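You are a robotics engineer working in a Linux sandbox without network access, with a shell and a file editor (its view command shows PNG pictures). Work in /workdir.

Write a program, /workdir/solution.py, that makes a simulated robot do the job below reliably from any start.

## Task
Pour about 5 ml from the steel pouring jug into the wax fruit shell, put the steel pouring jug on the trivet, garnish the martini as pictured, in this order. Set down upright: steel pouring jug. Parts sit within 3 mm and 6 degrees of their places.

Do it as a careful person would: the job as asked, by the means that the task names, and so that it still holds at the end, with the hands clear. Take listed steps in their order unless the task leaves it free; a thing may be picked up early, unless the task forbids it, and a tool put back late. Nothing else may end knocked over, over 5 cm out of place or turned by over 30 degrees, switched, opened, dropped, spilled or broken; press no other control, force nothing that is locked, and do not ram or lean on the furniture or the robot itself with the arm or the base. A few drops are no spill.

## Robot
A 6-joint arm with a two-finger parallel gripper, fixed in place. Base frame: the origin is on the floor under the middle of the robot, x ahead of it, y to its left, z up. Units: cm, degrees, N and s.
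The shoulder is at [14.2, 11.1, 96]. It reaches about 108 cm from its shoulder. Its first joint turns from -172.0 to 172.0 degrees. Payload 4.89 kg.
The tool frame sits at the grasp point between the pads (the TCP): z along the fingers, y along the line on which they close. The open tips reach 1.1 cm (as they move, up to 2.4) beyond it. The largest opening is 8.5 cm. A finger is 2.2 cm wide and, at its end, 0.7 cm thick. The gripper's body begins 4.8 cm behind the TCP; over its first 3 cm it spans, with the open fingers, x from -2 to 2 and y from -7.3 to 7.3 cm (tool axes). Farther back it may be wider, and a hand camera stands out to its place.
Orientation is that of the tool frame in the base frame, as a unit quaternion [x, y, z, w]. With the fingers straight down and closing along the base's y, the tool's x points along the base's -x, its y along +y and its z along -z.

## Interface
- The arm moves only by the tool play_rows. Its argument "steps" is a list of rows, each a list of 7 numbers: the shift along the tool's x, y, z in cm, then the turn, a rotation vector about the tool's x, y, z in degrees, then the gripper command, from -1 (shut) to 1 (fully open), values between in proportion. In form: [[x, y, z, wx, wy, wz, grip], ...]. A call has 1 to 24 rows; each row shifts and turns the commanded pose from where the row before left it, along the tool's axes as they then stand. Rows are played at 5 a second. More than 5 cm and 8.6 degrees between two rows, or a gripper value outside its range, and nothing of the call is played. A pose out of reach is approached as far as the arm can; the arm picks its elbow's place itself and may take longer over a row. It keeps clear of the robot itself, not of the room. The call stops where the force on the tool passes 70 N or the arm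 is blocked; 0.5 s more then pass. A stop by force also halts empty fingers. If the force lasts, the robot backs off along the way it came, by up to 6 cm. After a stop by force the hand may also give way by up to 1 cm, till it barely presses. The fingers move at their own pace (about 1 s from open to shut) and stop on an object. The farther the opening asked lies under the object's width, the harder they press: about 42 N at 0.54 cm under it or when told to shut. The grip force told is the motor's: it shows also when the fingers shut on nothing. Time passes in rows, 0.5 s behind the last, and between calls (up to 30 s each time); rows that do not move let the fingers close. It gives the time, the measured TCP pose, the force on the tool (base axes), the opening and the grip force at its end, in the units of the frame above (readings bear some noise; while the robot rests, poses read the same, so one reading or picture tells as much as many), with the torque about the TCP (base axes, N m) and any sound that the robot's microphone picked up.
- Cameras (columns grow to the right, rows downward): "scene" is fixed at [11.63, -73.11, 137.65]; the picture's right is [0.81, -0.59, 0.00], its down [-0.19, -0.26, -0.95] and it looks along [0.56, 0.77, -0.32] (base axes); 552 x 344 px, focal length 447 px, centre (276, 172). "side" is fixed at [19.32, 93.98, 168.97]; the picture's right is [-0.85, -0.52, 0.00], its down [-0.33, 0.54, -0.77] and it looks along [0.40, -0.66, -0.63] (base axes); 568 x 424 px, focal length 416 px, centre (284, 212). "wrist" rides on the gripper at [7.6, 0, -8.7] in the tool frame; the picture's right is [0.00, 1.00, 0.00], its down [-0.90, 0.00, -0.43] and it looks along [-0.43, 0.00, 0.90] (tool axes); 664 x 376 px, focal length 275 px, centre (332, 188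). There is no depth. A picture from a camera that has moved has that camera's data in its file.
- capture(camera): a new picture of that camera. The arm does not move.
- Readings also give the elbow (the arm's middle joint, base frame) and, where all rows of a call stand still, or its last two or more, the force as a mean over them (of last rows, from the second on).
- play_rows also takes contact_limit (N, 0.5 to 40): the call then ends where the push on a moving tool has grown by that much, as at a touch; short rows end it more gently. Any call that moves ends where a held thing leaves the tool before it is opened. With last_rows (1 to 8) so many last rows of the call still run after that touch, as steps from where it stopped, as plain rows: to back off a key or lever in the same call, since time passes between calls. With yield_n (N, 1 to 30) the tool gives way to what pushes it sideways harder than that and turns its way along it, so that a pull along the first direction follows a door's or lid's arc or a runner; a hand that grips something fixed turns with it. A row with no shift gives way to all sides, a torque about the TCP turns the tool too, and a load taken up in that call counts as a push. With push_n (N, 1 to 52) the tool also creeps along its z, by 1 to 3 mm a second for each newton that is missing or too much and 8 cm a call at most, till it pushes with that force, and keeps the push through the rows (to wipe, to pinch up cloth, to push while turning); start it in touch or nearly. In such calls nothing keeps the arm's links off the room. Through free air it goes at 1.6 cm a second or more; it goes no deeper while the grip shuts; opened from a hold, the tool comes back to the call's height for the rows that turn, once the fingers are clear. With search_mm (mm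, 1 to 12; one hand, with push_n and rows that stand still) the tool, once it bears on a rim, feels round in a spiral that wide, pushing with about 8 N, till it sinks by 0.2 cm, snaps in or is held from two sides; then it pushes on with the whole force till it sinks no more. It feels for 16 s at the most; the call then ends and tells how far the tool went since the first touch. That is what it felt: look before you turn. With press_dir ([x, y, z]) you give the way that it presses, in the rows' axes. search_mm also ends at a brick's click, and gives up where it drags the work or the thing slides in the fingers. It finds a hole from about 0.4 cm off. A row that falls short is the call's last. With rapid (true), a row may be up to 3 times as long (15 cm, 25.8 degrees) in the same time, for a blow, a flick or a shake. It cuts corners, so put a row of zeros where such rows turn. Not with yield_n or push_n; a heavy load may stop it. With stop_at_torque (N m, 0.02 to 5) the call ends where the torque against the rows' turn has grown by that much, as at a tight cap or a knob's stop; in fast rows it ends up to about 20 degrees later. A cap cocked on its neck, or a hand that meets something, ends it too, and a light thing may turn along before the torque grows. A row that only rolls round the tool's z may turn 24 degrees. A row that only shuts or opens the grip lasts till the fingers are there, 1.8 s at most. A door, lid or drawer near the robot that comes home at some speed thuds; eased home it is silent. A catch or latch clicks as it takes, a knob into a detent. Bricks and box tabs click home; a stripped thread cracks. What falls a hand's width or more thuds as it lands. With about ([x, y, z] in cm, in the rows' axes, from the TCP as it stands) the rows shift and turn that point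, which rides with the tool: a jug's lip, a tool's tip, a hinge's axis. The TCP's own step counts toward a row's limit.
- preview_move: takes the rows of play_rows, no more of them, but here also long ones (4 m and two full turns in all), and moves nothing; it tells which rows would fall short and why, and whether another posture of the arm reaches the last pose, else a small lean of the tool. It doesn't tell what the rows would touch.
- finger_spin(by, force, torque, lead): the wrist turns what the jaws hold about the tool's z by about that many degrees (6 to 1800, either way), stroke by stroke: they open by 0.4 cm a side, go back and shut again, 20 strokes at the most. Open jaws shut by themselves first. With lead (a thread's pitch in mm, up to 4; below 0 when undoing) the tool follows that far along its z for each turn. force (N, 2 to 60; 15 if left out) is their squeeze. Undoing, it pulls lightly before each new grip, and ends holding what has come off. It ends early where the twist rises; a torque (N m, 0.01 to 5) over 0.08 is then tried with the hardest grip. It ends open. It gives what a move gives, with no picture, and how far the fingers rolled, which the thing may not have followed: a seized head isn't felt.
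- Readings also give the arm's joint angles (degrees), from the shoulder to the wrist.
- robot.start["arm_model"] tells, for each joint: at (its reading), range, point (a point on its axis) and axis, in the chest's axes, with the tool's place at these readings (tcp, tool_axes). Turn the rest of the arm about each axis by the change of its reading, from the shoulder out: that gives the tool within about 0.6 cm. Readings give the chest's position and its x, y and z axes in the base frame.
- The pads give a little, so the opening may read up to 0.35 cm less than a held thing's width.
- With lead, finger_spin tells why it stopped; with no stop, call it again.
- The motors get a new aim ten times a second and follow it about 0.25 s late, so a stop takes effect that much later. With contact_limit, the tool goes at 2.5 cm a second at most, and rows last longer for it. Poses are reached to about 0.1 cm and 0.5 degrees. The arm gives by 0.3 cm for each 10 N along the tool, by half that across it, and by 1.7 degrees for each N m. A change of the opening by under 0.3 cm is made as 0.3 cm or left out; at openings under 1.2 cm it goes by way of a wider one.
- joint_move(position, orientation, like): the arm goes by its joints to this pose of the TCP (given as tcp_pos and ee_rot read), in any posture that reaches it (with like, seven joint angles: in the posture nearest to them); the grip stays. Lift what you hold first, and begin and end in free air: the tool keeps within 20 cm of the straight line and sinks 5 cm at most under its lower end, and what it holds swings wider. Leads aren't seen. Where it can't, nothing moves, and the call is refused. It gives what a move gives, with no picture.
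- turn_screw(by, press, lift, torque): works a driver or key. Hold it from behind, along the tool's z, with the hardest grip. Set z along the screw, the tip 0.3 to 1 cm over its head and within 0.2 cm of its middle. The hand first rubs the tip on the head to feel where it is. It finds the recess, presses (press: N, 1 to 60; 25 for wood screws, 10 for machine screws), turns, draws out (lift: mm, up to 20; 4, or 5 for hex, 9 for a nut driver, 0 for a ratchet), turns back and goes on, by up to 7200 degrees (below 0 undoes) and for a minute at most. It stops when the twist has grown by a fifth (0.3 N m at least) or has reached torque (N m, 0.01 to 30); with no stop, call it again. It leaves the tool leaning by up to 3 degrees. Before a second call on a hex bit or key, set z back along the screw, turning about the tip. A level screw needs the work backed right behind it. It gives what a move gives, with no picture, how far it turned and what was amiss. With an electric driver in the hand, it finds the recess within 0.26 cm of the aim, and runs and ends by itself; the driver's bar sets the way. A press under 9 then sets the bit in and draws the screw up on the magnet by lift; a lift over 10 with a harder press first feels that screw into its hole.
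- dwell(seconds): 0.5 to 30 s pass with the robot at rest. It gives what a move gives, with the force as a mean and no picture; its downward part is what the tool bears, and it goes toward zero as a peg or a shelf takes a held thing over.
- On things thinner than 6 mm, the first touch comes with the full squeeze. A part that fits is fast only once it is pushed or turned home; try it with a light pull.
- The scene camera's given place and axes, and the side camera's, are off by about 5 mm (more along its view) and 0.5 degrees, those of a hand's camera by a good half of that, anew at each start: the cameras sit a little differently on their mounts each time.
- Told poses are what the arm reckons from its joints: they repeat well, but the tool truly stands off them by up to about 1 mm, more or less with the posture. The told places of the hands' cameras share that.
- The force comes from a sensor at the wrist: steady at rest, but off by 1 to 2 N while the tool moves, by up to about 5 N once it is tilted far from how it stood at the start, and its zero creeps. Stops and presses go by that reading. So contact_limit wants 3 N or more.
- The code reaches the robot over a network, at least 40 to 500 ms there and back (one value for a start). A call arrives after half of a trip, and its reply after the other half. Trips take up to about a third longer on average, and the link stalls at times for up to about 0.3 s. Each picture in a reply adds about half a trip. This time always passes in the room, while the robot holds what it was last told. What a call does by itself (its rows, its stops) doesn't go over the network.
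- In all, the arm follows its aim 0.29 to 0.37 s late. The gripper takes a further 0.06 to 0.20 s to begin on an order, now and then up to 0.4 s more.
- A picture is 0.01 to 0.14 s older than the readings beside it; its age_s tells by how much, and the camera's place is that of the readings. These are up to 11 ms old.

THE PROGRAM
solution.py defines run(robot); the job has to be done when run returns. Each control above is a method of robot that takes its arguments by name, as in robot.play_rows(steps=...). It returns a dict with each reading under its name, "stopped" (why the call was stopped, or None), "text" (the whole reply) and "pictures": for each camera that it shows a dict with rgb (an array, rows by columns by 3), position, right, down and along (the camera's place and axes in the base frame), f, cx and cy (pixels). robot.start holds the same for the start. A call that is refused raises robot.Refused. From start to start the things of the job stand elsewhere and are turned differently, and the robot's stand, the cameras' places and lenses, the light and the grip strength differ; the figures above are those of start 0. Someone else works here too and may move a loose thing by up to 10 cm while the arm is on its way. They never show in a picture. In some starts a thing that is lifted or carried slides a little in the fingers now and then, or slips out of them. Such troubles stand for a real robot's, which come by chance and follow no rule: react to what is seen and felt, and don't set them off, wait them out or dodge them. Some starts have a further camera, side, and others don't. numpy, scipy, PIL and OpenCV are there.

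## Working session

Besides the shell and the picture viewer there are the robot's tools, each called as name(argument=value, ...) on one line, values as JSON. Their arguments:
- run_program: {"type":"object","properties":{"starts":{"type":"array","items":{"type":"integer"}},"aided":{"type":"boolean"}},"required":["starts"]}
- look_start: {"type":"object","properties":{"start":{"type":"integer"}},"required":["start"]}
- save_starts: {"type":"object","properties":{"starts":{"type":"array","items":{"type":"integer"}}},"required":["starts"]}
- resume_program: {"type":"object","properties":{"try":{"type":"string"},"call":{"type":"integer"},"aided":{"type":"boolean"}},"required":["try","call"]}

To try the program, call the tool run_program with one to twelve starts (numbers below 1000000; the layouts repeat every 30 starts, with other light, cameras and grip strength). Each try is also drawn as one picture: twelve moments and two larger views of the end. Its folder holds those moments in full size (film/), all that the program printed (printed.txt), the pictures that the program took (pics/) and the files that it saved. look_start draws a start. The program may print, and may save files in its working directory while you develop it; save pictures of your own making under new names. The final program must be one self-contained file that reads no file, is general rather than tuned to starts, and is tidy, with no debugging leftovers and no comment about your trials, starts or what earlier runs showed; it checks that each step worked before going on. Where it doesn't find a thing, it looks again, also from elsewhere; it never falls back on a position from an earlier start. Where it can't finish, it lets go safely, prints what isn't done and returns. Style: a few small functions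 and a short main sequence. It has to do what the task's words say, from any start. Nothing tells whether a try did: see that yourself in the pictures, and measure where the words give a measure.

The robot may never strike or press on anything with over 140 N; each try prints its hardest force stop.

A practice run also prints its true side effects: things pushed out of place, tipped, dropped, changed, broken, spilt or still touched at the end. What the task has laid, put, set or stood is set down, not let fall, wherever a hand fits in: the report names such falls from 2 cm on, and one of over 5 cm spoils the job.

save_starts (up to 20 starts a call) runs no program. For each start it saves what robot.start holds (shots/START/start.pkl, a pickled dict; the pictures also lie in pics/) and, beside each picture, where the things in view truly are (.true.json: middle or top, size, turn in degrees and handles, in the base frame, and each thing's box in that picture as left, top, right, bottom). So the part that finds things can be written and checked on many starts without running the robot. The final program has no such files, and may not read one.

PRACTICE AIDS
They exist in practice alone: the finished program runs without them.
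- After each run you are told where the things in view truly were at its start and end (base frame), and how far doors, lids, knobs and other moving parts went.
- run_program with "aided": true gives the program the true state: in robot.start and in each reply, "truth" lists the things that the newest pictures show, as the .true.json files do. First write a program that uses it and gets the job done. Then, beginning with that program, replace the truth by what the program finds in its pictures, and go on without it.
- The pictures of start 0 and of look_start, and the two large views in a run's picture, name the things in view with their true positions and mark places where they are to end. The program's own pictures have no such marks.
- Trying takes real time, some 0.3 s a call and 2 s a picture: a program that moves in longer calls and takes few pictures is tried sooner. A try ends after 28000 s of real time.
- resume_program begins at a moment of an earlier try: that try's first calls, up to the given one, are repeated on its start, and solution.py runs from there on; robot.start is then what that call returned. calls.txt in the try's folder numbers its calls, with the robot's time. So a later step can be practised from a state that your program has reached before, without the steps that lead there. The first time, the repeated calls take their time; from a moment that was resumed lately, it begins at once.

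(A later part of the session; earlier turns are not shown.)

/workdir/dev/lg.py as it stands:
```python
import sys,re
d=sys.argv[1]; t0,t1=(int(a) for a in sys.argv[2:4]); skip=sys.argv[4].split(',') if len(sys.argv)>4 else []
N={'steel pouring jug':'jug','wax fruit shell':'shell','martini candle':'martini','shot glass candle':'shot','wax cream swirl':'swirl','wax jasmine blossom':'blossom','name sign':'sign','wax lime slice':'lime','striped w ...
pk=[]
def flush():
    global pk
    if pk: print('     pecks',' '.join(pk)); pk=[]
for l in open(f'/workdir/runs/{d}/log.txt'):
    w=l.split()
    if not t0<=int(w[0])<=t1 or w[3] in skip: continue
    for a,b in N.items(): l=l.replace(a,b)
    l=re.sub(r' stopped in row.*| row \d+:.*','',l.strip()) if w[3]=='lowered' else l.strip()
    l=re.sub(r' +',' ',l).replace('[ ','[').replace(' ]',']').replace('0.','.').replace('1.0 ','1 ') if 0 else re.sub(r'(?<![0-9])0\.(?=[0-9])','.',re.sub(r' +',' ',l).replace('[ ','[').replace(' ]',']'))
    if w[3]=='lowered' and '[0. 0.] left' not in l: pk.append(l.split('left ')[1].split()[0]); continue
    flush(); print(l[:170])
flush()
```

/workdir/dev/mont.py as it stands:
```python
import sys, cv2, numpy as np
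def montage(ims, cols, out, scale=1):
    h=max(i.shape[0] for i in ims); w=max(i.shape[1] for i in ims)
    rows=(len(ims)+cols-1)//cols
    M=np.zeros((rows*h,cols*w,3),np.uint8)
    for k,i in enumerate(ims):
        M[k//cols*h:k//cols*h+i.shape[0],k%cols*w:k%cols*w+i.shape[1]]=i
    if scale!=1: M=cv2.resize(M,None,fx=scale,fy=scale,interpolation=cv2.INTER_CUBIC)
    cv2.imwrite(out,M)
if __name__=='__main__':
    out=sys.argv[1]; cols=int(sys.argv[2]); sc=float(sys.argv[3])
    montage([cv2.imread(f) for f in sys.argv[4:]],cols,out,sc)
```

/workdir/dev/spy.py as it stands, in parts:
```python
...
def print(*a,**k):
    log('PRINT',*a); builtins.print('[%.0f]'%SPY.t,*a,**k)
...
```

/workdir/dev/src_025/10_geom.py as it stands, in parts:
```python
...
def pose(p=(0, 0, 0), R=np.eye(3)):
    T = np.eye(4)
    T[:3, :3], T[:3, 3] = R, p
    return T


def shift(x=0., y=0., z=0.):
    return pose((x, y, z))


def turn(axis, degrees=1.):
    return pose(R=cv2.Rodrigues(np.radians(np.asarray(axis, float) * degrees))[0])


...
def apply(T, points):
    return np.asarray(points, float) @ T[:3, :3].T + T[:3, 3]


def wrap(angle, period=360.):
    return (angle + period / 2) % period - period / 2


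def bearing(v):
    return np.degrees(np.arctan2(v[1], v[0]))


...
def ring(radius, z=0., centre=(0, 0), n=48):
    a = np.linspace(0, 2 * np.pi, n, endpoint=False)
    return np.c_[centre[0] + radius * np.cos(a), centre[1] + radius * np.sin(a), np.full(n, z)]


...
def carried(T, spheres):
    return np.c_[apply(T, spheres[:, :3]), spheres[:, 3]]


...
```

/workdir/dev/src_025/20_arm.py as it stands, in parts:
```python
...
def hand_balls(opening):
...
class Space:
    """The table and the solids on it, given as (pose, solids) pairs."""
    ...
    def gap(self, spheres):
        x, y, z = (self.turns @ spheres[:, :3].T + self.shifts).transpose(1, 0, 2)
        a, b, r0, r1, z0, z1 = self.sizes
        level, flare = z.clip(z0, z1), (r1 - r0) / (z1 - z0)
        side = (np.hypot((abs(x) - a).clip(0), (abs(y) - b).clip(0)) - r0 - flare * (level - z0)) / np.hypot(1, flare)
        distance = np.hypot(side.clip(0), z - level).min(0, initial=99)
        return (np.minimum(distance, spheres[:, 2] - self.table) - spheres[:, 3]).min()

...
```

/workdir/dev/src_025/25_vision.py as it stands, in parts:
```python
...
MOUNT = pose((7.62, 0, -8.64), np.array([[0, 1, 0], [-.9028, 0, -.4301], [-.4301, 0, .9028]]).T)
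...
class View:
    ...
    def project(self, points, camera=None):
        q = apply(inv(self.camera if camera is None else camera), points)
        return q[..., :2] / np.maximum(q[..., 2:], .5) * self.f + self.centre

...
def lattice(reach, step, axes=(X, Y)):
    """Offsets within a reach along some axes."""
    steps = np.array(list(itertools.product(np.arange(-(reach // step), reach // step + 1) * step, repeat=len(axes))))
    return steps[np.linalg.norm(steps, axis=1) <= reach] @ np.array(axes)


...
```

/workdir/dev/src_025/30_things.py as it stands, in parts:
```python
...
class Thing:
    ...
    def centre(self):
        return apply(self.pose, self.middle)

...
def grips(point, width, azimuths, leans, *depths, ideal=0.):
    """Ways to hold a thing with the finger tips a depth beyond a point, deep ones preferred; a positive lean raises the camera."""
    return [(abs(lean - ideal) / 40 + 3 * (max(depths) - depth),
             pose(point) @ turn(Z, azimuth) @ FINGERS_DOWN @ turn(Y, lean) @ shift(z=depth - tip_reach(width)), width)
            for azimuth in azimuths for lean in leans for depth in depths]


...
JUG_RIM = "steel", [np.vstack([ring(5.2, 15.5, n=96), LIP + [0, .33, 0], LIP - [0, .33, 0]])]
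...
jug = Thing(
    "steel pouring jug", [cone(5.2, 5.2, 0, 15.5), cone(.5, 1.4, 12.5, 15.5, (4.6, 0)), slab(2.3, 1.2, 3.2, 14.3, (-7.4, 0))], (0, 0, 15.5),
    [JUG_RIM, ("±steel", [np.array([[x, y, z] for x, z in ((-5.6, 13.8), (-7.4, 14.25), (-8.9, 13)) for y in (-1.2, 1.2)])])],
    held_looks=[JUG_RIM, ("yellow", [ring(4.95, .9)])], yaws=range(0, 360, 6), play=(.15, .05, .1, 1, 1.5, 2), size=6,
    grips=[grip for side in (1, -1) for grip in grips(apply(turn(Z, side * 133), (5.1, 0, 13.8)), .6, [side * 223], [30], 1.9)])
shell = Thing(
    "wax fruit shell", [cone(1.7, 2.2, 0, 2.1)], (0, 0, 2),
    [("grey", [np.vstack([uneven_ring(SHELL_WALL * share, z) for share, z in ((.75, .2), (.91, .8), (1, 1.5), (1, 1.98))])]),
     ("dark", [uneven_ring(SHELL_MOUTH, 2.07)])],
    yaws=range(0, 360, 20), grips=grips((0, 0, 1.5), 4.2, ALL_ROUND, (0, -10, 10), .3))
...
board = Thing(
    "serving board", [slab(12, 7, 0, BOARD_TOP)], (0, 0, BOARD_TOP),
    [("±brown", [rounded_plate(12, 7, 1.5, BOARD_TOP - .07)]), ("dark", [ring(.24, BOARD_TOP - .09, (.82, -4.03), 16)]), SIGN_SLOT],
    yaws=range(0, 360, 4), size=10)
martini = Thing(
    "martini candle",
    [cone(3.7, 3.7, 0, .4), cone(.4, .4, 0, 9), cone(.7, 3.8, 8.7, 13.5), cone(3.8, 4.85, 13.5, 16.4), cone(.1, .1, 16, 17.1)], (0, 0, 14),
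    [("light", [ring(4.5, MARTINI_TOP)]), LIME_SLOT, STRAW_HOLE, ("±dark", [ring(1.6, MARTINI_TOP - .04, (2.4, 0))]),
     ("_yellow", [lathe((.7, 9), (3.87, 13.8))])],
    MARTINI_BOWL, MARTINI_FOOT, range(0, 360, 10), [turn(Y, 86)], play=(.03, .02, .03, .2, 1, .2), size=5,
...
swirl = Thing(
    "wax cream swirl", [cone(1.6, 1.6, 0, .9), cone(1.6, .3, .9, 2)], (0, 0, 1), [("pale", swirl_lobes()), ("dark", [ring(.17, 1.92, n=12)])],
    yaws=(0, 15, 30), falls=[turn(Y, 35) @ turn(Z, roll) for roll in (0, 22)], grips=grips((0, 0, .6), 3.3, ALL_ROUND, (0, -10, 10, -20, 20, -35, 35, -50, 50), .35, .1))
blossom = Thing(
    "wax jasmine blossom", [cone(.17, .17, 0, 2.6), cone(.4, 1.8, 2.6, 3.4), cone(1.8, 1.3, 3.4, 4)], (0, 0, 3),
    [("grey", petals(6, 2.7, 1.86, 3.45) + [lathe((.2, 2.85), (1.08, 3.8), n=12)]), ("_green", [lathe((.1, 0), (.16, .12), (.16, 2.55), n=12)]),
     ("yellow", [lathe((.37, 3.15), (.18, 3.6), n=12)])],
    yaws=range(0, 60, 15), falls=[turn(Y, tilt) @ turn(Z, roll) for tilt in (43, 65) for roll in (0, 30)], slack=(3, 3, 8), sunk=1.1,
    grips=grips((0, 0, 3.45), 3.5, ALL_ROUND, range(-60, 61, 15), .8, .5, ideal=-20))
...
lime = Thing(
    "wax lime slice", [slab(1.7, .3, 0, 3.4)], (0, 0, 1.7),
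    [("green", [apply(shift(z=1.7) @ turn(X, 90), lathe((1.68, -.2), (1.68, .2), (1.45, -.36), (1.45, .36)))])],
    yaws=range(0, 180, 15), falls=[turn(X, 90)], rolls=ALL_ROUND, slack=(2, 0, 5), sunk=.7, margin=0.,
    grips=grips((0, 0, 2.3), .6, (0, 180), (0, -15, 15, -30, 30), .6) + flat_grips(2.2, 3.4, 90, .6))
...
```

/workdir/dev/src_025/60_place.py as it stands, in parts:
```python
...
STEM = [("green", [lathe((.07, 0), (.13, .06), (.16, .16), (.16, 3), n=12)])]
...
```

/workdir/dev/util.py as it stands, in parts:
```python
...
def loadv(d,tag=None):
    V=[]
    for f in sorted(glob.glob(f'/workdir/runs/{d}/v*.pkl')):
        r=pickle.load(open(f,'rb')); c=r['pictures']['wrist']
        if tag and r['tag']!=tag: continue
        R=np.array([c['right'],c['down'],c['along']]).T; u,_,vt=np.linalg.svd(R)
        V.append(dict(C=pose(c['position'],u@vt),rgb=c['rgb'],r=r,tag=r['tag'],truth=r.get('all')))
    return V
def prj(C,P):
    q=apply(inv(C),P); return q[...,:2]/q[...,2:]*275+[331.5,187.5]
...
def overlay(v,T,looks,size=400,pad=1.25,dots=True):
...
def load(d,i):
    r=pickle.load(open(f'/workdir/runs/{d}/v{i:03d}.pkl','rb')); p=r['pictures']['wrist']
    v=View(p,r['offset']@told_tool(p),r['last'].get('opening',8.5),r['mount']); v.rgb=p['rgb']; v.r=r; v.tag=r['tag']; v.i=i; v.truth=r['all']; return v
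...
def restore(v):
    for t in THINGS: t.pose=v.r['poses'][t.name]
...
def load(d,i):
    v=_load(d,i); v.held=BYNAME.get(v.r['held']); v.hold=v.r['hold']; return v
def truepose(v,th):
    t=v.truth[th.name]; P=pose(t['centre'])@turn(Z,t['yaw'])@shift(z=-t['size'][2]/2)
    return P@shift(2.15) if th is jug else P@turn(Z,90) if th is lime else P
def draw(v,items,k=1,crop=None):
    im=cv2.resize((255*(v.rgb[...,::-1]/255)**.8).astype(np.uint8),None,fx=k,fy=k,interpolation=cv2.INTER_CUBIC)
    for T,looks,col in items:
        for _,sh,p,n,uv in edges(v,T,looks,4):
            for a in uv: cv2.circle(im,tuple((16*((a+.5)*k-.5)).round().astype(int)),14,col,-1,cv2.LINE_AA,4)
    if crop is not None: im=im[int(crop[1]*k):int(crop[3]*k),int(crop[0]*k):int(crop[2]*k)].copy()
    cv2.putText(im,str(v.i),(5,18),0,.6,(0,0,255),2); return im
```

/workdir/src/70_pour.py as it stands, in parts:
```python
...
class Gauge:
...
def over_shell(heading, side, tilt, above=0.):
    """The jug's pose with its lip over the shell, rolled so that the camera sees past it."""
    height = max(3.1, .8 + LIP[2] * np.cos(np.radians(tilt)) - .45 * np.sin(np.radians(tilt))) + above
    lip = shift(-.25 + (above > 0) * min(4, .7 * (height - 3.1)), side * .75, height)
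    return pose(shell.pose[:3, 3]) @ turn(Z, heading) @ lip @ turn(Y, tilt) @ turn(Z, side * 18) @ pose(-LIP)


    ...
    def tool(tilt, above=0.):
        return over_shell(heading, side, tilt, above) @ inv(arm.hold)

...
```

```bash
cd /workdir; cat > dev/t1.py <<'E'
from util import *
d='025_start43'
ims=[]
for i in (155,156,157):
    v=load(d,i); restore(v); T=truepose(v,swirl)
    ims.append(overlay(v,T,swirl.looks,330,1.8))
    print(v.truth[swirl.name]['centre'], swirl.centre())
for i in (212,215,227):
    v=load(d,i); restore(v); T=v.tool@v.hold
    c=v.project(apply(T,(0,0,1)))
    ims.append(draw(v,[(T,STEM,(0,0,255)),(board.pose,[blossom.seat.look],(255,0,0))],3,(c[0]-55,c[1]-55,c[0]+55,c[1]+55)))
    t=v.truth[blossom.name]; print(t['centre'],{k:t[k] for k in t if k not in('centre','name','box')},apply(T,(0,0,2)))
montage(ims,3,'dev/m.png')
E
python dev/t1.py; python dev/lg.py 025_start40 636 760 note,steered,heel,hold,lifted,refit | cut -c1-130; python dev/lg.py 025_start40 760 1200 note,steered,heel,hold,lifted,refit,stem,sounded | cut -c1-130
```

```text
[59.0, 30.1, 97.8] [59.049 30.21  98.039]
[59.0, 30.1, 97.8] [59.049 30.21  98.039]
[59.0, 30.1, 97.8] [59.049 30.21  98.039]
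[50.2, 32.1, 93.8] {'size': [3.6, 3.6, 4.0], 'yaw': -57.0, 'tilt': 10, 'foot_top_z': [91.4, 96.2]} [50.148 31.821 93.797]
[50.8, 30.3, 93.8] {'size': [3.6, 3.6, 4.0], 'yaw': -58.0, 'tilt': 2, 'foot_top_z': [91.7, 95.9]} [50.649 30.247 93.822]
[50.6, 30.2, 93.8] {'size': [3.6, 3.6, 4.0], 'yaw': -58.0, 'tilt': 3, 'foot_top_z': [91.7, 95.9]} [50.616 30.257 93.841]
638 v153 c359 inspect swirl .49 [-.02 .02 -.24] .00
638 v153 c359 seated swirl [.08 .03 -0.] .46 -.82
638 v153 c359 STEP assemble blossom
648 v156 c365 inspect blossom .48 [-.24 .11 -.01] 63.73
648 v156 c365 plan blossom 2.09 [.91 .91 -4.19 23.51 -56.77 40.73] [3.5 120.]
660 v157 c370 gripped blossom [.02 .06 .03 -.12 -.11 -.03] 3.43 17.60 [-.1 .4 .1]
679 v161 c380 stem .74 [-0. -.01 -.03 -.17 -.04 0.]
679 v161 c380 sounded blossom -.43 .10 [-.01 0. -.01]
685 v161 c384 lowered blossom [0. 0.] left 1.19 [-.04 .04] [-.3 .4 4.]
696 v164 c392 stem .68 [.01 -0. -0. -.3 .01 -0.]
696 v164 c392 sounded blossom -.01 .05 [-.01 -0. -0.]
702 v164 c396 lowered blossom [0. 0.] left 1.21 [-.01 -.02] [.3 .4 3.1]
713 v167 c404 stem .58 [.01 0. -.04 -.11 .03 0.]
713 v167 c404 sounded blossom -.01 .08 [-.01 -0. -.01]
     pecks 1.17
730 v170 c416 stem .70 [-0. -.01 -.02 -.12 -.09 0.]
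730 v170 c416 sounded blossom -.02 .03 [-0. -0. -0.]
     pecks 1.19
747 v173 c428 stem .56 [-.02 -.02 -.01 .32 -.4 0.]
747 v173 c428 sounded blossom -.05 .10 [-.01 -0. -.01]
     pecks 1.22
     pecks 1.22 1.23 1.24 1.22 1.19 1.22 1.26 1.24 1.24
907 v200 c541 PRINT the blossom does not go in
951 v204 c557 inspect blossom .49 [.1 -.22 .29] 63.79
951 v204 c557 plan blossom 1.89 [1.24 -.33 -4.19 -7.85 -59.64 -13.6] [3.5 60.]
963 v205 c562 gripped blossom [-.05 -.04 .02 .34 -.07 -.03] 3.47 17.80 [-.8 0. .9]
986 v209 c576 lowered blossom [0. 0.] left 1.17 [-.03 -.04] [-.4 .1 3.4]
1003 v212 c588 lowered blossom [0. 0.] left 1.17 [-.02 0.] [-.3 .7 4.1]
     pecks 1.16 1.19 1.22 .99 1.19 1.18 1.21 1.19 1.21 .03
1183 v245 c716 inspect blossom .49 [.29 -.07 -.03] 3.13
1183 v245 c716 seated blossom [-.02 .18 -0.] 3.13 -.52
1183 v245 c716 STEP assemble sign
1183 v245 c716 STEP clear_away
1183 v245 c716 PRINT Not done: placing the sign, placing the straw, placing the lime, placing the shell
```

View /workdir/dev/m.png

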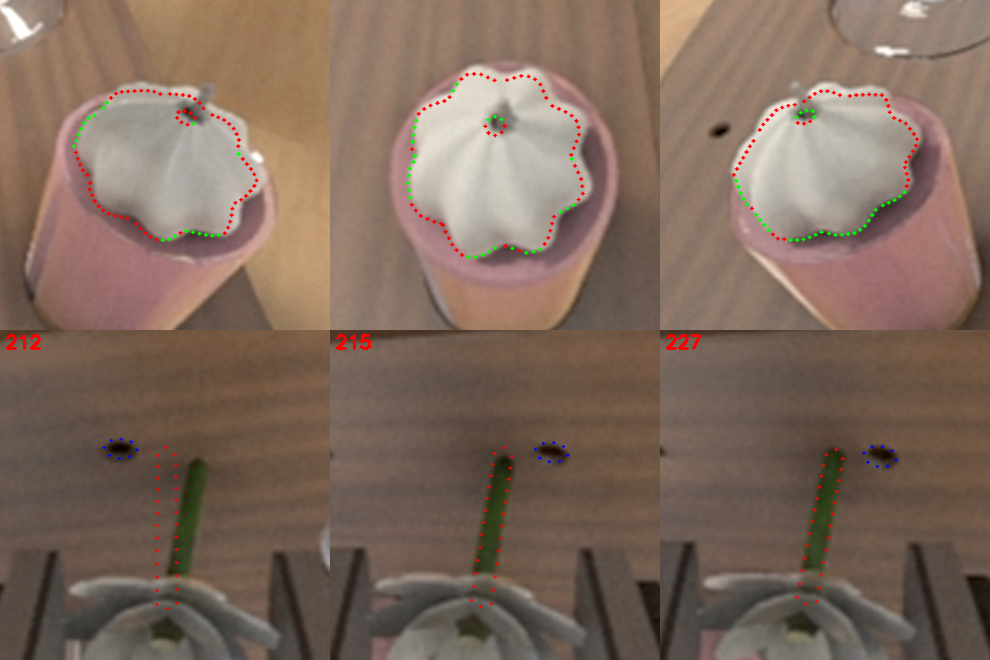

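```bash
cd /workdir; cat > dev/t1.py <<'E'
from util import *
d='025_start40'
ims=[]
for i in (160,161,164,167,209,212):
    v=load(d,i); restore(v); T=v.tool@v.hold
    c=v.project(apply(T,(0,0,1)))
    ims.append(draw(v,[(T,STEM,(0,0,255)),(board.pose,[blossom.seat.look],(255,0,0))],2.5,(c[0]-66,c[1]-66,c[0]+66,c[1]+66)))
    t=v.truth[blossom.name]; print(i,t['centre'],{k:t[k] for k in t if k not in('centre','name','box')},apply(T,(0,0,2)),'tip',T[:3,3],'cam',v.camera[:3,3]-T[:3,3],'tool z',v.tool[:3,2])
    B=truepose(v,board); print('   true hole',apply(B,(.82,-4.03,1.8)),'model',blossom.seat.pose(0,1.2)[:3,3],v.truth[board.name]['yaw'],bearing(board.pose[:,0]))
montage(ims,3,'dev/m.png')
E
python dev/t1.py; python dev/lg.py 025_start45 750 900 note,steered,heel,hold | cut -c1-130
```

```text
160 [41.4, 27.3, 96.7] {'size': [3.6, 3.6, 4.0], 'yaw': -91.0, 'tilt': 1, 'foot_top_z': [94.6, 98.7]} [41.644 27.184 96.22 ] tip [41.647 27.188 94.22 ] cam [-12.521   3.77    2.188] tool z [ 0.835 -0.236 -0.497]
   true hole [41.656 27.15  91.8  ] model [41.736 27.144 91.8  ] -91.0 -90.92878229394223
161 [40.9, 26.2, 93.8] {'size': [3.6, 3.6, 4.0], 'yaw': -90.0, 'tilt': 1, 'foot_top_z': [91.8, 95.8]} [41.105 26.096 93.796] tip [41.108 26.1   91.796] cam [-12.556   3.654   1.762] tool z [ 0.837 -0.228 -0.498]
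   true hole [41.656 27.15  91.8  ] model [41.416 26.873 91.8  ] -91.0 -90.4635379811626
164 [40.9, 26.2, 93.8] {'size': [3.6, 3.6, 4.0], 'yaw': -90.0, 'tilt': 1, 'foot_top_z': [91.7, 95.9]} [41.18  26.081 93.755] tip [41.181 26.082 91.755] cam [-12.569   3.631   1.825] tool z [ 0.836 -0.225 -0.5  ]
   true hole [41.656 27.15  91.8  ] model [41.387 26.819 91.794] -91.0 -90.06774977030838
167 [40.9, 26.2, 93.8] {'size': [3.6, 3.6, 4.0], 'yaw': -90.0, 'tilt': 1, 'foot_top_z': [91.7, 95.9]} [41.124 26.06  93.762] tip [41.13  26.049 91.762] cam [-12.567   3.695   1.807] tool z [ 0.835 -0.229 -0.5  ]
   true hole [41.656 27.15  91.8  ] model [41.408 26.841 91.79 ] -91.0 -90.31496922523513
209 [41.7, 26.2, 93.8] {'size': [3.6, 3.6, 4.0], 'yaw': -92.0, 'tilt': 1, 'foot_top_z': [91.8, 95.8]} [41.304 26.31  93.646] tip [41.31  26.313 91.646] cam [-12.526   3.693   2.421] tool z [ 0.837 -0.231 -0.497]
   true hole [41.656 27.15  91.8  ] model [41.581 27.013 91.708] -91.0 -90.52013363618978
212 [41.7, 26.2, 93.8] {'size': [3.6, 3.6, 4.0], 'yaw': -91.0, 'tilt': 1, 'foot_top_z': [91.7, 95.9]} [41.362 26.233 93.658] tip [41.352 26.229 91.658] cam [-12.517   3.666   2.512] tool z [ 0.833 -0.23  -0.503]
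   true hole [41.656 27.15  91.8  ] model [41.628 27.037 91.703] -91.0 -90.56195394156038
753 v182 c477 inspect straw .61 [-.07 .05 -.02] .03
753 v182 c477 refit martini .69 [.02 .07 0. -0. -0. .04] 3
753 v182 c477 seated straw [.04 0. -0.] .03 -1.96
753 v182 c477 STEP assemble lime
760 v185 c483 inspect lime .67 [.14 .13 -0.] 1.39
760 v185 c483 plan lime .65 [-0. 0. -4.09 0. 0. 0.] [.6 180.]
766 v188 c490 refit lime .55 [.01 .05 -0. .02 0. .32] 3
770 v188 c492 gripped lime [-.08 -0. .05 .14 .03 -.16] .60 36.20 [-.2 1.3 .1]
772 v188 c493 lifted .60 35.70 [.5 1.3 -.9]
776 v189 c495 STOP stopped in row 14: the held thing left the tool; the commanded pose is now the measured one None .00 30.40
776 v189 c495 PRINT the arm was held up on its way
783 v192 c503 inspect lime .00 [-.68 -1.35 0.] .00
789 v195 c509 sweep lime [.4 46.37 50.89 91.77] [.06 61.63 59.42 90.97]
796 v198 c515 inspect lime .29 [.99 -1.48 -1.35] 1.81
803 v201 c521 sweep lime [.45 46.58 50.24 92.4] [.04 40.68 59.19 91.25]
810 v204 c527 inspect lime .38 [-.51 -.21 -0.] .23
810 v204 c527 plan lime .48 [-0. 0. -4.09 0. 0. 0.] [.6 180.]
816 v207 c534 refit lime .33 [.23 -.02 -0. .08 -0. -.07] 3
819 v207 c536 gripped lime [.05 -.02 -.01 .01 .19 -.27] .60 36.80 [.2 1.5 1.2]
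821 v207 c537 lifted .60 36.00 [-.4 1.2 -.4]
823 v208 c539 STOP stopped in row 9: the held thing left the tool; the commanded pose is now the measured one None .00 30.70
823 v208 c539 PRINT the arm was held up on its way
831 v211 c547 inspect lime .11 [.43 2.15 -0.] .64
836 v214 c553 sweep lime [.33 46.77 47.75 92.4] [.05 61.52 59.26 91.29]
845 v217 c559 sweep lime [.38 47.68 48.11 92.03] [.04 40.65 59.25 91.3]
852 v220 c565 inspect lime .30 [1.32 2.14 .03] 73.37
858 v223 c571 sweep lime [.39 46.09 47.53 92.4] [.08 53.65 29.47 91.74]
867 v226 c577 inspect lime .32 [.86 -.03 0.] 1.39
872 v229 c583 sweep lime [.46 47. 47.75 92.4] [.07 53.17 26.52 93.5]
882 v232 c589 inspect lime .30 [-.62 .01 -0.] .43
889 v235 c595 sweep lime [.5 46.75 47.58 92.4] [.48 46.75 47.59 92.4]
896 v238 c601 inspect lime .29 [.28 .06 -0.] 1.13
```

View /workdir/dev/m.png

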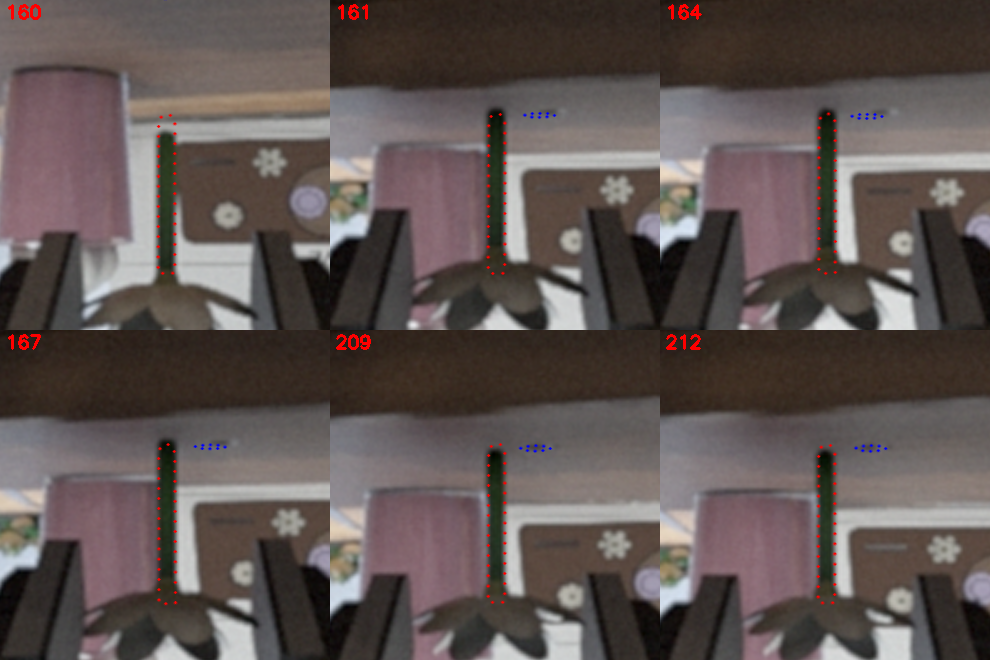

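```bash
cd /workdir; cat > dev/t1.py <<'E'
from util import *
d='025_start45'
ims=[]
for i in (202,203,204,236,237,238):
    v=load(d,i); restore(v); t=v.truth[lime.name]
    c=v.project(np.array(t['centre']))
    ims.append(draw(v,[],2.5,(c[0]-66,c[1]-66,c[0]+66,c[1]+66)))
    print(i,t['centre'],{k:t[k] for k in t if k not in('centre','name','box')})
montage(ims,3,'dev/m.png')
E
python dev/t1.py
```

```text
202 [46.1, 49.9, 93.1] {'size': [0.6, 3.4, 3.4], 'yaw': -122.0, 'tilt': 0, 'foot_top_z': [91.4, 94.8]}
203 [46.1, 49.9, 93.1] {'size': [0.6, 3.4, 3.4], 'yaw': -122.0, 'tilt': 0, 'foot_top_z': [91.4, 94.8]}
204 [46.1, 49.9, 93.1] {'size': [0.6, 3.4, 3.4], 'yaw': -122.0, 'tilt': 0, 'foot_top_z': [91.4, 94.8]}
236 [46.8, 47.4, 93.1] {'size': [0.6, 3.4, 3.4], 'yaw': -131.0, 'tilt': 0, 'foot_top_z': [91.4, 94.8]}
237 [46.8, 47.4, 93.1] {'size': [0.6, 3.4, 3.4], 'yaw': -131.0, 'tilt': 0, 'foot_top_z': [91.4, 94.8]}
238 [46.8, 47.4, 93.1] {'size': [0.6, 3.4, 3.4], 'yaw': -131.0, 'tilt': 0, 'foot_top_z': [91.4, 94.8]}
```

View /workdir/dev/m.png

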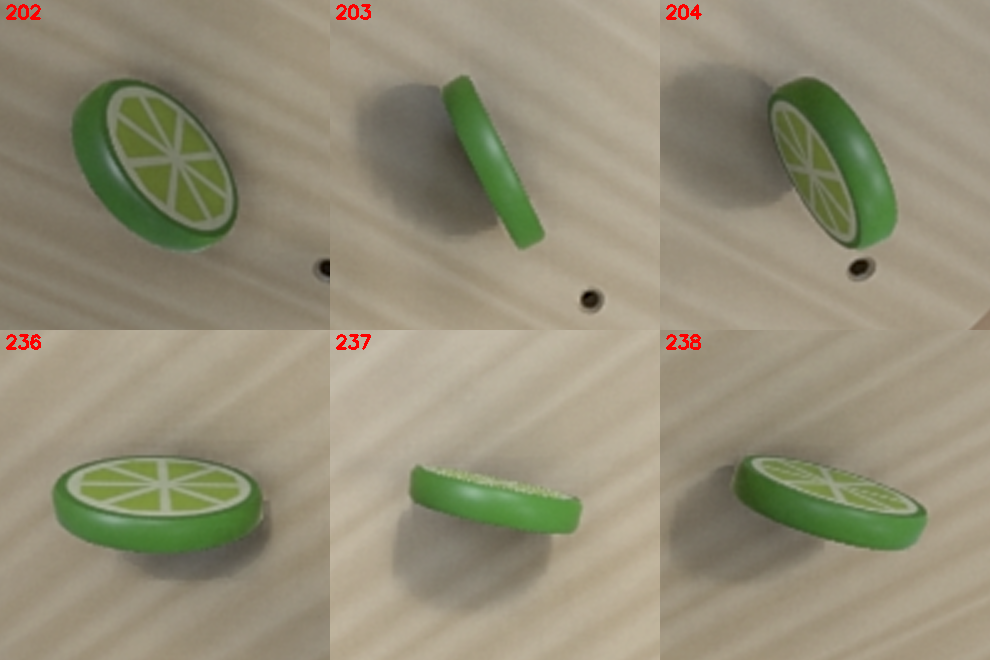

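```bash
cd /workdir; cat > dev/t2.py <<'E'
from util import *
for s in (30,31,32,33,35,37,38,39,40,43,45):
    d=f'025_start{s}'; last=None; out=[]
    for f in sorted(glob.glob(f'runs/{d}/v*.pkl')):
        r=pickle.load(open(f,'rb')); a=r['all']
        if martini.name in a and board.name in a and r['poses'][martini.name] is not None and r['poses'][board.name] is not None:
            m,b=a[martini.name],a[board.name]
            if np.linalg.norm(np.subtract(m['centre'],b['centre'])[:2])<9:
                cur=(round(wrap(m['yaw']-b['yaw'])),round(wrap(bearing(r['poses'][martini.name][:,0])-bearing(r['poses'][board.name][:,0]))),r['held'] and r['held'].split()[-1][:4])
                if last is None or cur[0]!=last[0] or abs(cur[1]-last[1])>1: out.append('%d:%d/%d%s'%(r['t'],cur[0],cur[1],'('+cur[2]+')' if cur[2] else '')); last=cur
    print(s,*out)
E
python dev/t2.py; python dev/lg.py 025_start39 330 582 note,steered,heel,lifted | cut -c1-130
```

```text
30 373:-2/-123(cand) 405:-2/0 413:-2/-2 783:-2/-4 827:-2/0
31 322:0/-174(cand) 324:-1/-174(cand) 352:-1/0 666:-1/-2(slic)
32 323:-1/177(cand) 354:-2/0 360:-2/-2 1038:-3/-3 1046:-3/-5 1088:-5/-5
33 294:0/17(cand) 325:1/0 588:2/1 639:2/3
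35 506:2/20(cand) 530:3/20(cand) 532:4/20(cand) 538:3/20(cand) 561:4/0 570:4/3
37 477:-25/-76(cand) 508:-25/-15 518:-25/-23 532:-2/-23(cand) 567:-2/0 1052:-2/-3
38 473:-1/-103(cand) 505:-1/0 514:-1/-2 928:0/-2 1047:0/1
39 389:-149/171(cand) 425:-150/0 438:-150/-148 469:-2/-148(cand) 506:-3/0 518:-3/-4 535:1/-4(cand) 575:2/0 1156:2/-3
40 430:1/-81(cand) 458:0/0 1074:1/-1(blos)
43 422:2/-2(cand) 448:1/-2(cand) 453:4/-2(cand) 481:4/0 488:4/3 1121:3/3
45 361:4/114(cand) 393:4/0 401:4/5 416:-1/5(cand) 445:-1/0 451:-1/-2 750:-2/-1
331 v66 c143 inspect jug .61 [-.01 -.03 -.06] .00
331 v66 c143 seated jug [-.02 .03 -0.] .00 1.08
331 v66 c143 STEP stand_up shot
331 v66 c143 STEP stand_up swirl
331 v66 c143 STEP assemble martini
344 v69 c149 inspect martini .64 [-.48 -.19 .27] 87.60
344 v69 c149 plan martini 4.88 [.72 .42 -6.34 17.78 -66.36 26.36] [.76 0.]
359 v71 c155 refit martini .65 [-.05 .03 .08 -.13 .41 0.] 2
365 v71 c157 gripped martini [-0. -.05 0. .16 -.06 -.1] .76 41.70 [-.4 -.6 -.5]
368 v72 c159 hold martini .77 [-.13 0. -.02 .07 -1.81 -.17]
392 v75 c168 hold martini .57 [.02 .01 -0. -.07 .05 .14]
392 v75 c168 refit board .44 [-.24 .02 -0. 0. 0. 0.] 3
399 v76 c171 sounded martini .06 .00 [0. 0. 0.]
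418 v76 c178 lowered martini [0. 0.] left .10 [.05 .07] [-2.3 -.9 -3.5]
431 v79 c186 inspect martini .70 [-.07 -.11 -.1] .00
431 v79 c186 refit board .56 [.36 -.09 -0. -0. 0. .19] 3
431 v79 c186 seated martini [-.09 -.02 0.] .00 -147.95
431 v79 c186 plan martini 1.03 [-.56 -.56 -6.42 -71.38 -29.56 -118.79] [.76 0.]
444 v82 c193 refit martini .37 [.01 -.06 -0. 0. -0. -0.] 3
450 v82 c195 gripped martini [.06 -.03 -0. .18 .08 -.04] .76 41.80 [-.3 -.5 -3.5]
452 v83 c197 hold martini .59 [-.14 -0. -.04 -.04 -.3 .08]
472 v86 c205 hold martini .62 [.02 -0. .02 .05 -.08 -.09]
472 v86 c205 refit board .55 [.06 -.11 -0. -0. -0. 0.] 3
479 v87 c208 sounded martini .04 .00 [0. 0. 0.]
498 v87 c215 lowered martini [0. 0.] left .10 [.02 -.02] [-.3 3.8 -2.3]
512 v90 c223 inspect martini .66 [-.07 -.06 -.11] .00
512 v90 c223 refit board .44 [-.25 .14 -0. 0. -0. .54] 3
512 v90 c223 seated martini [-.03 .17 -0.] .00 -3.99
512 v90 c223 plan martini .25 [-.76 -.2 -6.42 -85.89 -11.31 -142.95] [.76 0.]
524 v93 c230 refit martini .49 [.14 -.06 -0. 0. -0. -0.] 3
530 v93 c232 gripped martini [-.02 -.08 .04 .16 -.04 .06] .76 41.90 [-.6 3.6 -2.3]
533 v94 c234 hold martini .67 [-.11 .01 -.03 -.03 -.29 .05]
542 v97 c240 hold martini .67 [-0. .01 -.02 .12 .09 -.24]
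542 v97 c240 refit board .61 [.24 .09 -0. -0. -0. -0.] 3
549 v98 c243 sounded martini .07 .00 [0. 0. 0.]
567 v98 c250 lowered martini [0. 0.] left .06 [0. -.03] [-.7 4.1 -3.1]
581 v101 c258 inspect martini .62 [-.03 -.05 -.06] .00
581 v101 c258 refit board .55 [-.28 -.04 -0. 0. 0. -.93] 3
581 v101 c258 seated martini [-.07 .09 -0.] .00 1.00
581 v101 c258 STEP assemble shot
```

```bash
cd /workdir; for s in 44 43 40 30 37 38; do echo -n "$s: "; grep -E " (nod|PRINT|gripped steel)" runs/025_start$s/log.txt | awk '$4=="nod"{printf "%.2f:%.1f ",$5,$6} $4=="gripped"{printf "[G%s] ",$0~/./?$(NF-3):0} $4=="PRINT"&&$1<1100&&/jug|pour/{printf "!%s ",$1}'; echo; done; cat dev/weigh.py | head -5; ls dev/*.py | tr '\n' ' '
```

```text
44: [G21.20] 78.50:0.0 78.90:0.0 79.30:0.0 79.70:0.0 80.10:0.0 80.50:0.0 80.90:0.0 81.30:0.0 81.70:0.0 82.10:0.0 82.50:0.0 82.90:0.0 83.30:0.0 83.70:0.0 84.10:0.0 84.50:0.0 84.90:0.0 85.30:0.0 85.70:0.0 86.10:0.0 86.50:0.0 86.90:0.0 87.30:0.2 87.50:0.3 87.70:1.3 87.72:1.4 87.80:1.3 87.88:1.6 87.95:2.3 87.99:2.4 88.07:2.3 88.15:2.2 88.23:2.0 88.31:2.1 88.39:2.0 88.47:1.9 88.55:1.9 88.63:1.9 88.71:1.4 88.79:1.8 88.87:2.2 88.94:2.1 89.02:2.2 89.10:2.1 89.18:1.9 89.26:2.1 89.34:2.3 89.42:2.2 89.50:2.3 89.58:2.3 89.66:2.2 89.74:2.2 89.82:2.5 89.90:2.3 89.98:2.1 90.06:2.2 90.14:2.2 90.22:2.3 90.30:2.3 90.38:2.3 90.46:2.4 90.54:2.4 90.62:2.5 90.70:2.4 90.78:2.5 90.86:2.4 90.94:2.5 91.02:2.4 91.10:2.5 91.18:2.5 91.26:2.5 91.34:2.5 91.42:2.4 91.50:2.4 91.58:2.6 91.66:2.5 91.74:2.6 91.82:2.5 91.90:2.5 91.98:2.4 !579 [G20.70] 78.50:2.6 78.70:2.6 78.90:2.6 79.10:2.6 79.30:2.5 79.50:2.6 79.70:2.5 79.90:2.5 80.10:2.5 80.30:2.4 80.50:2.4 80.70:2.4 80.90:2.4 81.10:2.4 81.30:2.4 81.50:2.4 81.70:2.4 81.90:2.5 82.10:2.4 82.30:2.4 82.50:2.4 82.70:2.3 82.90:2.3 83.10:2.3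 83.30:2.2 83.50:2.3 83.70:2.3 83.90:2.2 84.10:2.1 84.30:2.1 84.50:2.1 84.70:2.0 84.90:2.1 85.10:2.1 85.30:1.9 85.50:2.0 85.70:2.4 85.90:2.2 86.10:2.2 86.30:2.2 86.50:2.2 86.70:2.2 86.90:2.3 87.10:2.3 87.30:2.2 87.50:2.2 87.70:2.2 87.90:2.2 88.10:2.2 88.30:2.2 88.50:2.3 88.70:2.3 88.90:2.4 89.10:2.4 89.30:2.3 89.50:2.2 89.70:2.4 89.90:2.4 90.10:2.4 90.30:2.5 90.50:2.5 90.70:2.5 90.90:2.5 91.10:2.6 91.30:0.0 91.70:2.6 91.90:2.4 !877 [G20.50] 78.50:2.8 78.70:2.7 78.90:2.7 79.10:2.7 79.30:2.7 79.50:2.7 79.70:2.6 79.90:2.7 80.10:2.6 80.30:2.6 80.50:2.6 80.70:2.6 80.90:2.6 81.10:2.6 81.30:2.6 81.50:2.7 81.70:2.6 81.90:2.6 82.10:2.6 82.30:2.5 82.50:2.5 82.70:2.5 82.90:2.4 83.10:2.4 83.30:2.4 83.50:2.3 83.70:2.3 83.90:2.4 84.10:2.3 84.30:2.3 84.50:2.3 84.70:2.2 84.90:2.2 85.10:2.1 85.30:2.2 85.50:2.1 85.70:2.1 85.90:2.2 86.10:2.0 !1080 [G21.00] 
43: [G[-1.1] 78.50:0.0 78.90:0.0 79.30:0.0 79.70:0.0 80.10:0.0 80.50:0.0 80.90:0.0 81.30:0.0 81.70:0.0 82.10:0.0 82.50:0.0 82.90:0.0 83.30:0.0 83.70:0.0 84.10:0.0 84.50:0.0 84.90:0.0 85.30:0.0 85.70:0.0 86.10:0.0 86.50:0.0 86.90:0.2 87.10:1.4 87.08:2.1 87.12:3.1 87.13:3.1 87.21:3.5 87.29:4.2 87.33:4.3 87.41:5.1 
40: [G[] 78.50:0.0 78.90:0.0 79.30:0.0 79.70:0.0 80.10:0.0 80.50:0.0 80.90:0.0 81.30:0.0 81.70:0.0 82.10:0.0 82.50:0.0 82.90:0.1 83.10:0.3 83.30:1.7 83.28:2.2 83.33:3.1 83.35:3.8 83.40:4.2 83.46:4.3 83.54:4.4 83.62:5.2 
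30: [G[] 78.50:0.0 78.90:0.0 79.30:0.0 79.70:0.0 80.10:0.0 80.50:0.0 80.90:0.0 81.30:0.0 81.70:0.0 82.10:0.0 82.50:0.0 82.90:0.0 83.30:0.0 83.70:0.0 84.10:0.0 84.50:0.0 84.90:1.5 84.86:2.6 84.86:2.8 84.94:2.7 85.02:3.6 85.04:3.8 85.12:4.4 85.17:5.1 
37: [G[] 78.50:0.0 78.90:0.0 79.30:0.0 79.70:0.0 80.10:0.0 80.50:0.0 80.90:0.0 81.30:0.0 81.70:0.0 82.10:0.0 82.50:0.0 82.90:0.0 83.30:0.0 83.70:0.1 83.90:1.3 83.89:2.0 83.93:3.2 83.92:3.2 84.00:3.9 84.04:3.9 84.12:5.3 
38: [G[-0.1] 78.50:0.0 78.90:0.0 79.30:0.0 79.70:0.0 80.10:0.0 80.50:0.0 80.90:0.0 81.30:0.0 81.70:0.0 82.10:0.0 82.50:0.0 82.90:0.0 83.30:0.0 83.70:0.0 84.10:0.3 84.30:1.1 84.32:2.5 84.30:2.8 84.38:3.1 84.45:3.5 84.53:3.7 84.61:4.3 84.65:4.5 84.73:4.9 


def weigh(arm):
    locate(arm, shell); home = shell.pose
    c = np.array(SPY.truth['kitchen scale']['centre']); point = c + [-3.5, -4.5, .9]
dev/b1.py dev/b2.py dev/b3.py dev/b9.py dev/ba.py dev/base0.py dev/bl.py dev/bl2.py dev/c1.py dev/c10.py dev/c11.py dev/c2.py dev/c3.py dev/c4.py dev/c5.py dev/c6.py dev/c7.py dev/c8.py dev/c9.py dev/crops.py dev/d1.py dev/e1.py dev/e2.py dev/e3.py dev/e4.py dev/e5.py dev/e6.py dev/e7.py dev/e8.py dev/ed.py dev/ev.py dev/exp1.py dev/extra.py dev/f1.py dev/f2.py dev/f3.py dev/f4.py dev/f5.py dev/g1.py dev/g2.py dev/g3.py dev/h1.py dev/h2.py dev/h3.py dev/i1.py dev/i2.py dev/i3.py dev/i4.py dev/i5.py dev/i6.py dev/i7.py dev/i8.py dev/i9.py dev/j1.py dev/j2.py dev/j3.py dev/j4.py dev/j5.py dev/j6.py dev/j7.py dev/j8.py dev/j9.py dev/k.py dev/k1.py dev/k2.py dev/k3.py dev/k4.py dev/k5.py dev/lg.py dev/m1.py dev/m10.py dev/m2.py dev/m3.py dev/m4.py dev/m5.py dev/m6.py dev/m7.py dev/m8.py dev/m9.py dev/mock.py dev/mock2.py dev/mont.py dev/nopour.py dev/nr.py dev/nr2.py dev/p1.py dev/p2.py dev/p3.py dev/s1.py dev/s10.py dev/s11.py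 dev/s12.py dev/s13.py dev/s2.py dev/s3.py dev/s4.py dev/s5.py dev/s6.py dev/s7.py dev/s8.py dev/s9.py dev/show.py dev/sm.py dev/spy.py dev/t.py dev/t1.py dev/t2.py dev/util.py dev/weigh.py dev/x0.py dev/x1.py 
```

```bash
cd /workdir; cat > dev/t3.py <<'E'
from util import *
shell.pose=shift(60,0,90)
handle=Space([(np.eye(4),jug.solids[2:])],-99)
cam=type('V',(),{})()
for az in (133,137,140,143,146):
  for lean in (30,40,50,60):
    side=1
    _,grip,w=grips(apply(turn(Z,side*az),(5.1,0,13.8)),.6,[side*(az+90)],[lean],1.9)[0]
    J=over_shell(0,side,83); T=J@grip; C=T@MOUNT
    pad=apply(T,(0,0,.5)); com=apply(J,(.6,0,7))
    tors=np.cross(com-pad,[0,0,-4.])@T[:3,1]
    u=prj(C,apply(shell.pose,ring(2.15,2))); ui=prj(C,apply(shell.pose,ring(1.3,1.5)))
    eye=C[:3,3]-apply(shell.pose,(0,0,2))
    rim=cv2.convexHull(prj(C,apply(J,JUG_RIM[1][0])).astype(np.float32))
    hid=np.mean([cv2.pointPolygonTest(rim,tuple(map(float,p)),False)>0 for p in prj(C,apply(shell.pose,lattice(1.4,.2)+2*Z))])
    print(az,lean,'tors %.1f'%tors,'shell u %.0f..%.0f v %.0f..%.0f'%(u[:,0].min(),u[:,0].max(),u[:,1].min(),u[:,1].max()),'inner %.0f'%ui[:,0].max(),'elev %.0f dist %.0f'%(np.degrees(np.arctan2(eye[2],np.hypot(*eye[:2]))),np.linalg.norm(eye)),'hid %.2f'%hid,'handle %.2f %.2f'%(handle.gap(carried(grip,hand_balls(2.3))),handle.gap(carried(grip,hand_balls(.6)))),'tipz',apply(grip,[[1.1,0,2.4],[-1.1,0,2.4]])[:,2].round(1))
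E
python dev/t3.py
```

```text
133 30 tors 12.9 shell u 557..713 v 90..199 inner 681 elev 51 dist 15 hid 0.03 handle 0.97 0.58 tipz [12.7 11.6]
133 40 tors 12.9 shell u 541..682 v 91..195 inner 653 elev 55 dist 15 hid 0.04 handle 0.49 0.14 tipz [13.  11.6]
133 50 tors 12.9 shell u 527..654 v 96..194 inner 629 elev 58 dist 16 hid 0.07 handle 0.04 -0.34 tipz [13.4 11.7]
133 60 tors 12.9 shell u 515..631 v 104..197 inner 608 elev 61 dist 16 hid 0.08 handle -0.47 -0.82 tipz [13.8 11.9]
137 30 tors 11.2 shell u 566..723 v 100..212 inner 691 elev 52 dist 15 hid 0.03 handle 0.94 0.53 tipz [12.7 11.6]
137 40 tors 11.2 shell u 551..693 v 100..206 inner 665 elev 55 dist 15 hid 0.04 handle 0.47 0.10 tipz [13.  11.6]
137 50 tors 11.2 shell u 537..667 v 103..204 inner 641 elev 58 dist 16 hid 0.07 handle 0.02 -0.37 tipz [13.4 11.7]
137 60 tors 11.2 shell u 525..644 v 109..205 inner 620 elev 60 dist 16 hid 0.08 handle -0.46 -0.86 tipz [13.8 11.9]
140 30 tors 9.9 shell u 571..730 v 108..222 inner 698 elev 53 dist 15 hid 0.04 handle 0.93 0.51 tipz [12.7 11.6]
140 40 tors 9.9 shell u 557..701 v 107..215 inner 673 elev 56 dist 15 hid 0.05 handle 0.47 0.09 tipz [13.  11.6]
140 50 tors 9.9 shell u 544..676 v 109..212 inner 650 elev 58 dist 16 hid 0.07 handle 0.03 -0.37 tipz [13.4 11.7]
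140 60 tors 9.9 shell u 532..653 v 114..211 inner 630 elev 60 dist 16 hid 0.08 handle -0.45 -0.88 tipz [13.8 11.9]
143 30 tors 8.6 shell u 577..737 v 116..232 inner 705 elev 54 dist 15 hid 0.04 handle 0.93 0.47 tipz [12.7 11.6]
143 40 tors 8.6 shell u 563..710 v 114..224 inner 681 elev 56 dist 15 hid 0.05 handle 0.43 0.07 tipz [13.  11.6]
143 50 tors 8.6 shell u 551..685 v 115..220 inner 659 elev 58 dist 16 hid 0.07 handle -0.05 -0.38 tipz [13.4 11.7]
143 60 tors 8.6 shell u 540..663 v 119..218 inner 639 elev 59 dist 16 hid 0.08 handle -0.48 -0.88 tipz [13.8 11.9]
146 30 tors 7.3 shell u 582..743 v 125..242 inner 711 elev 55 dist 15 hid 0.04 handle 0.66 0.35 tipz [12.7 11.6]
146 40 tors 7.3 shell u 569..718 v 121..233 inner 688 elev 56 dist 15 hid 0.05 handle 0.20 -0.09 tipz [13.  11.6]
146 50 tors 7.3 shell u 558..694 v 121..228 inner 667 elev 58 dist 16 hid 0.06 handle -0.30 -0.56 tipz [13.4 11.7]
146 60 tors 7.3 shell u 547..672 v 124..226 inner 648 elev 58 dist 16 hid 0.08 handle -0.76 -0.99 tipz [13.8 11.9]
```

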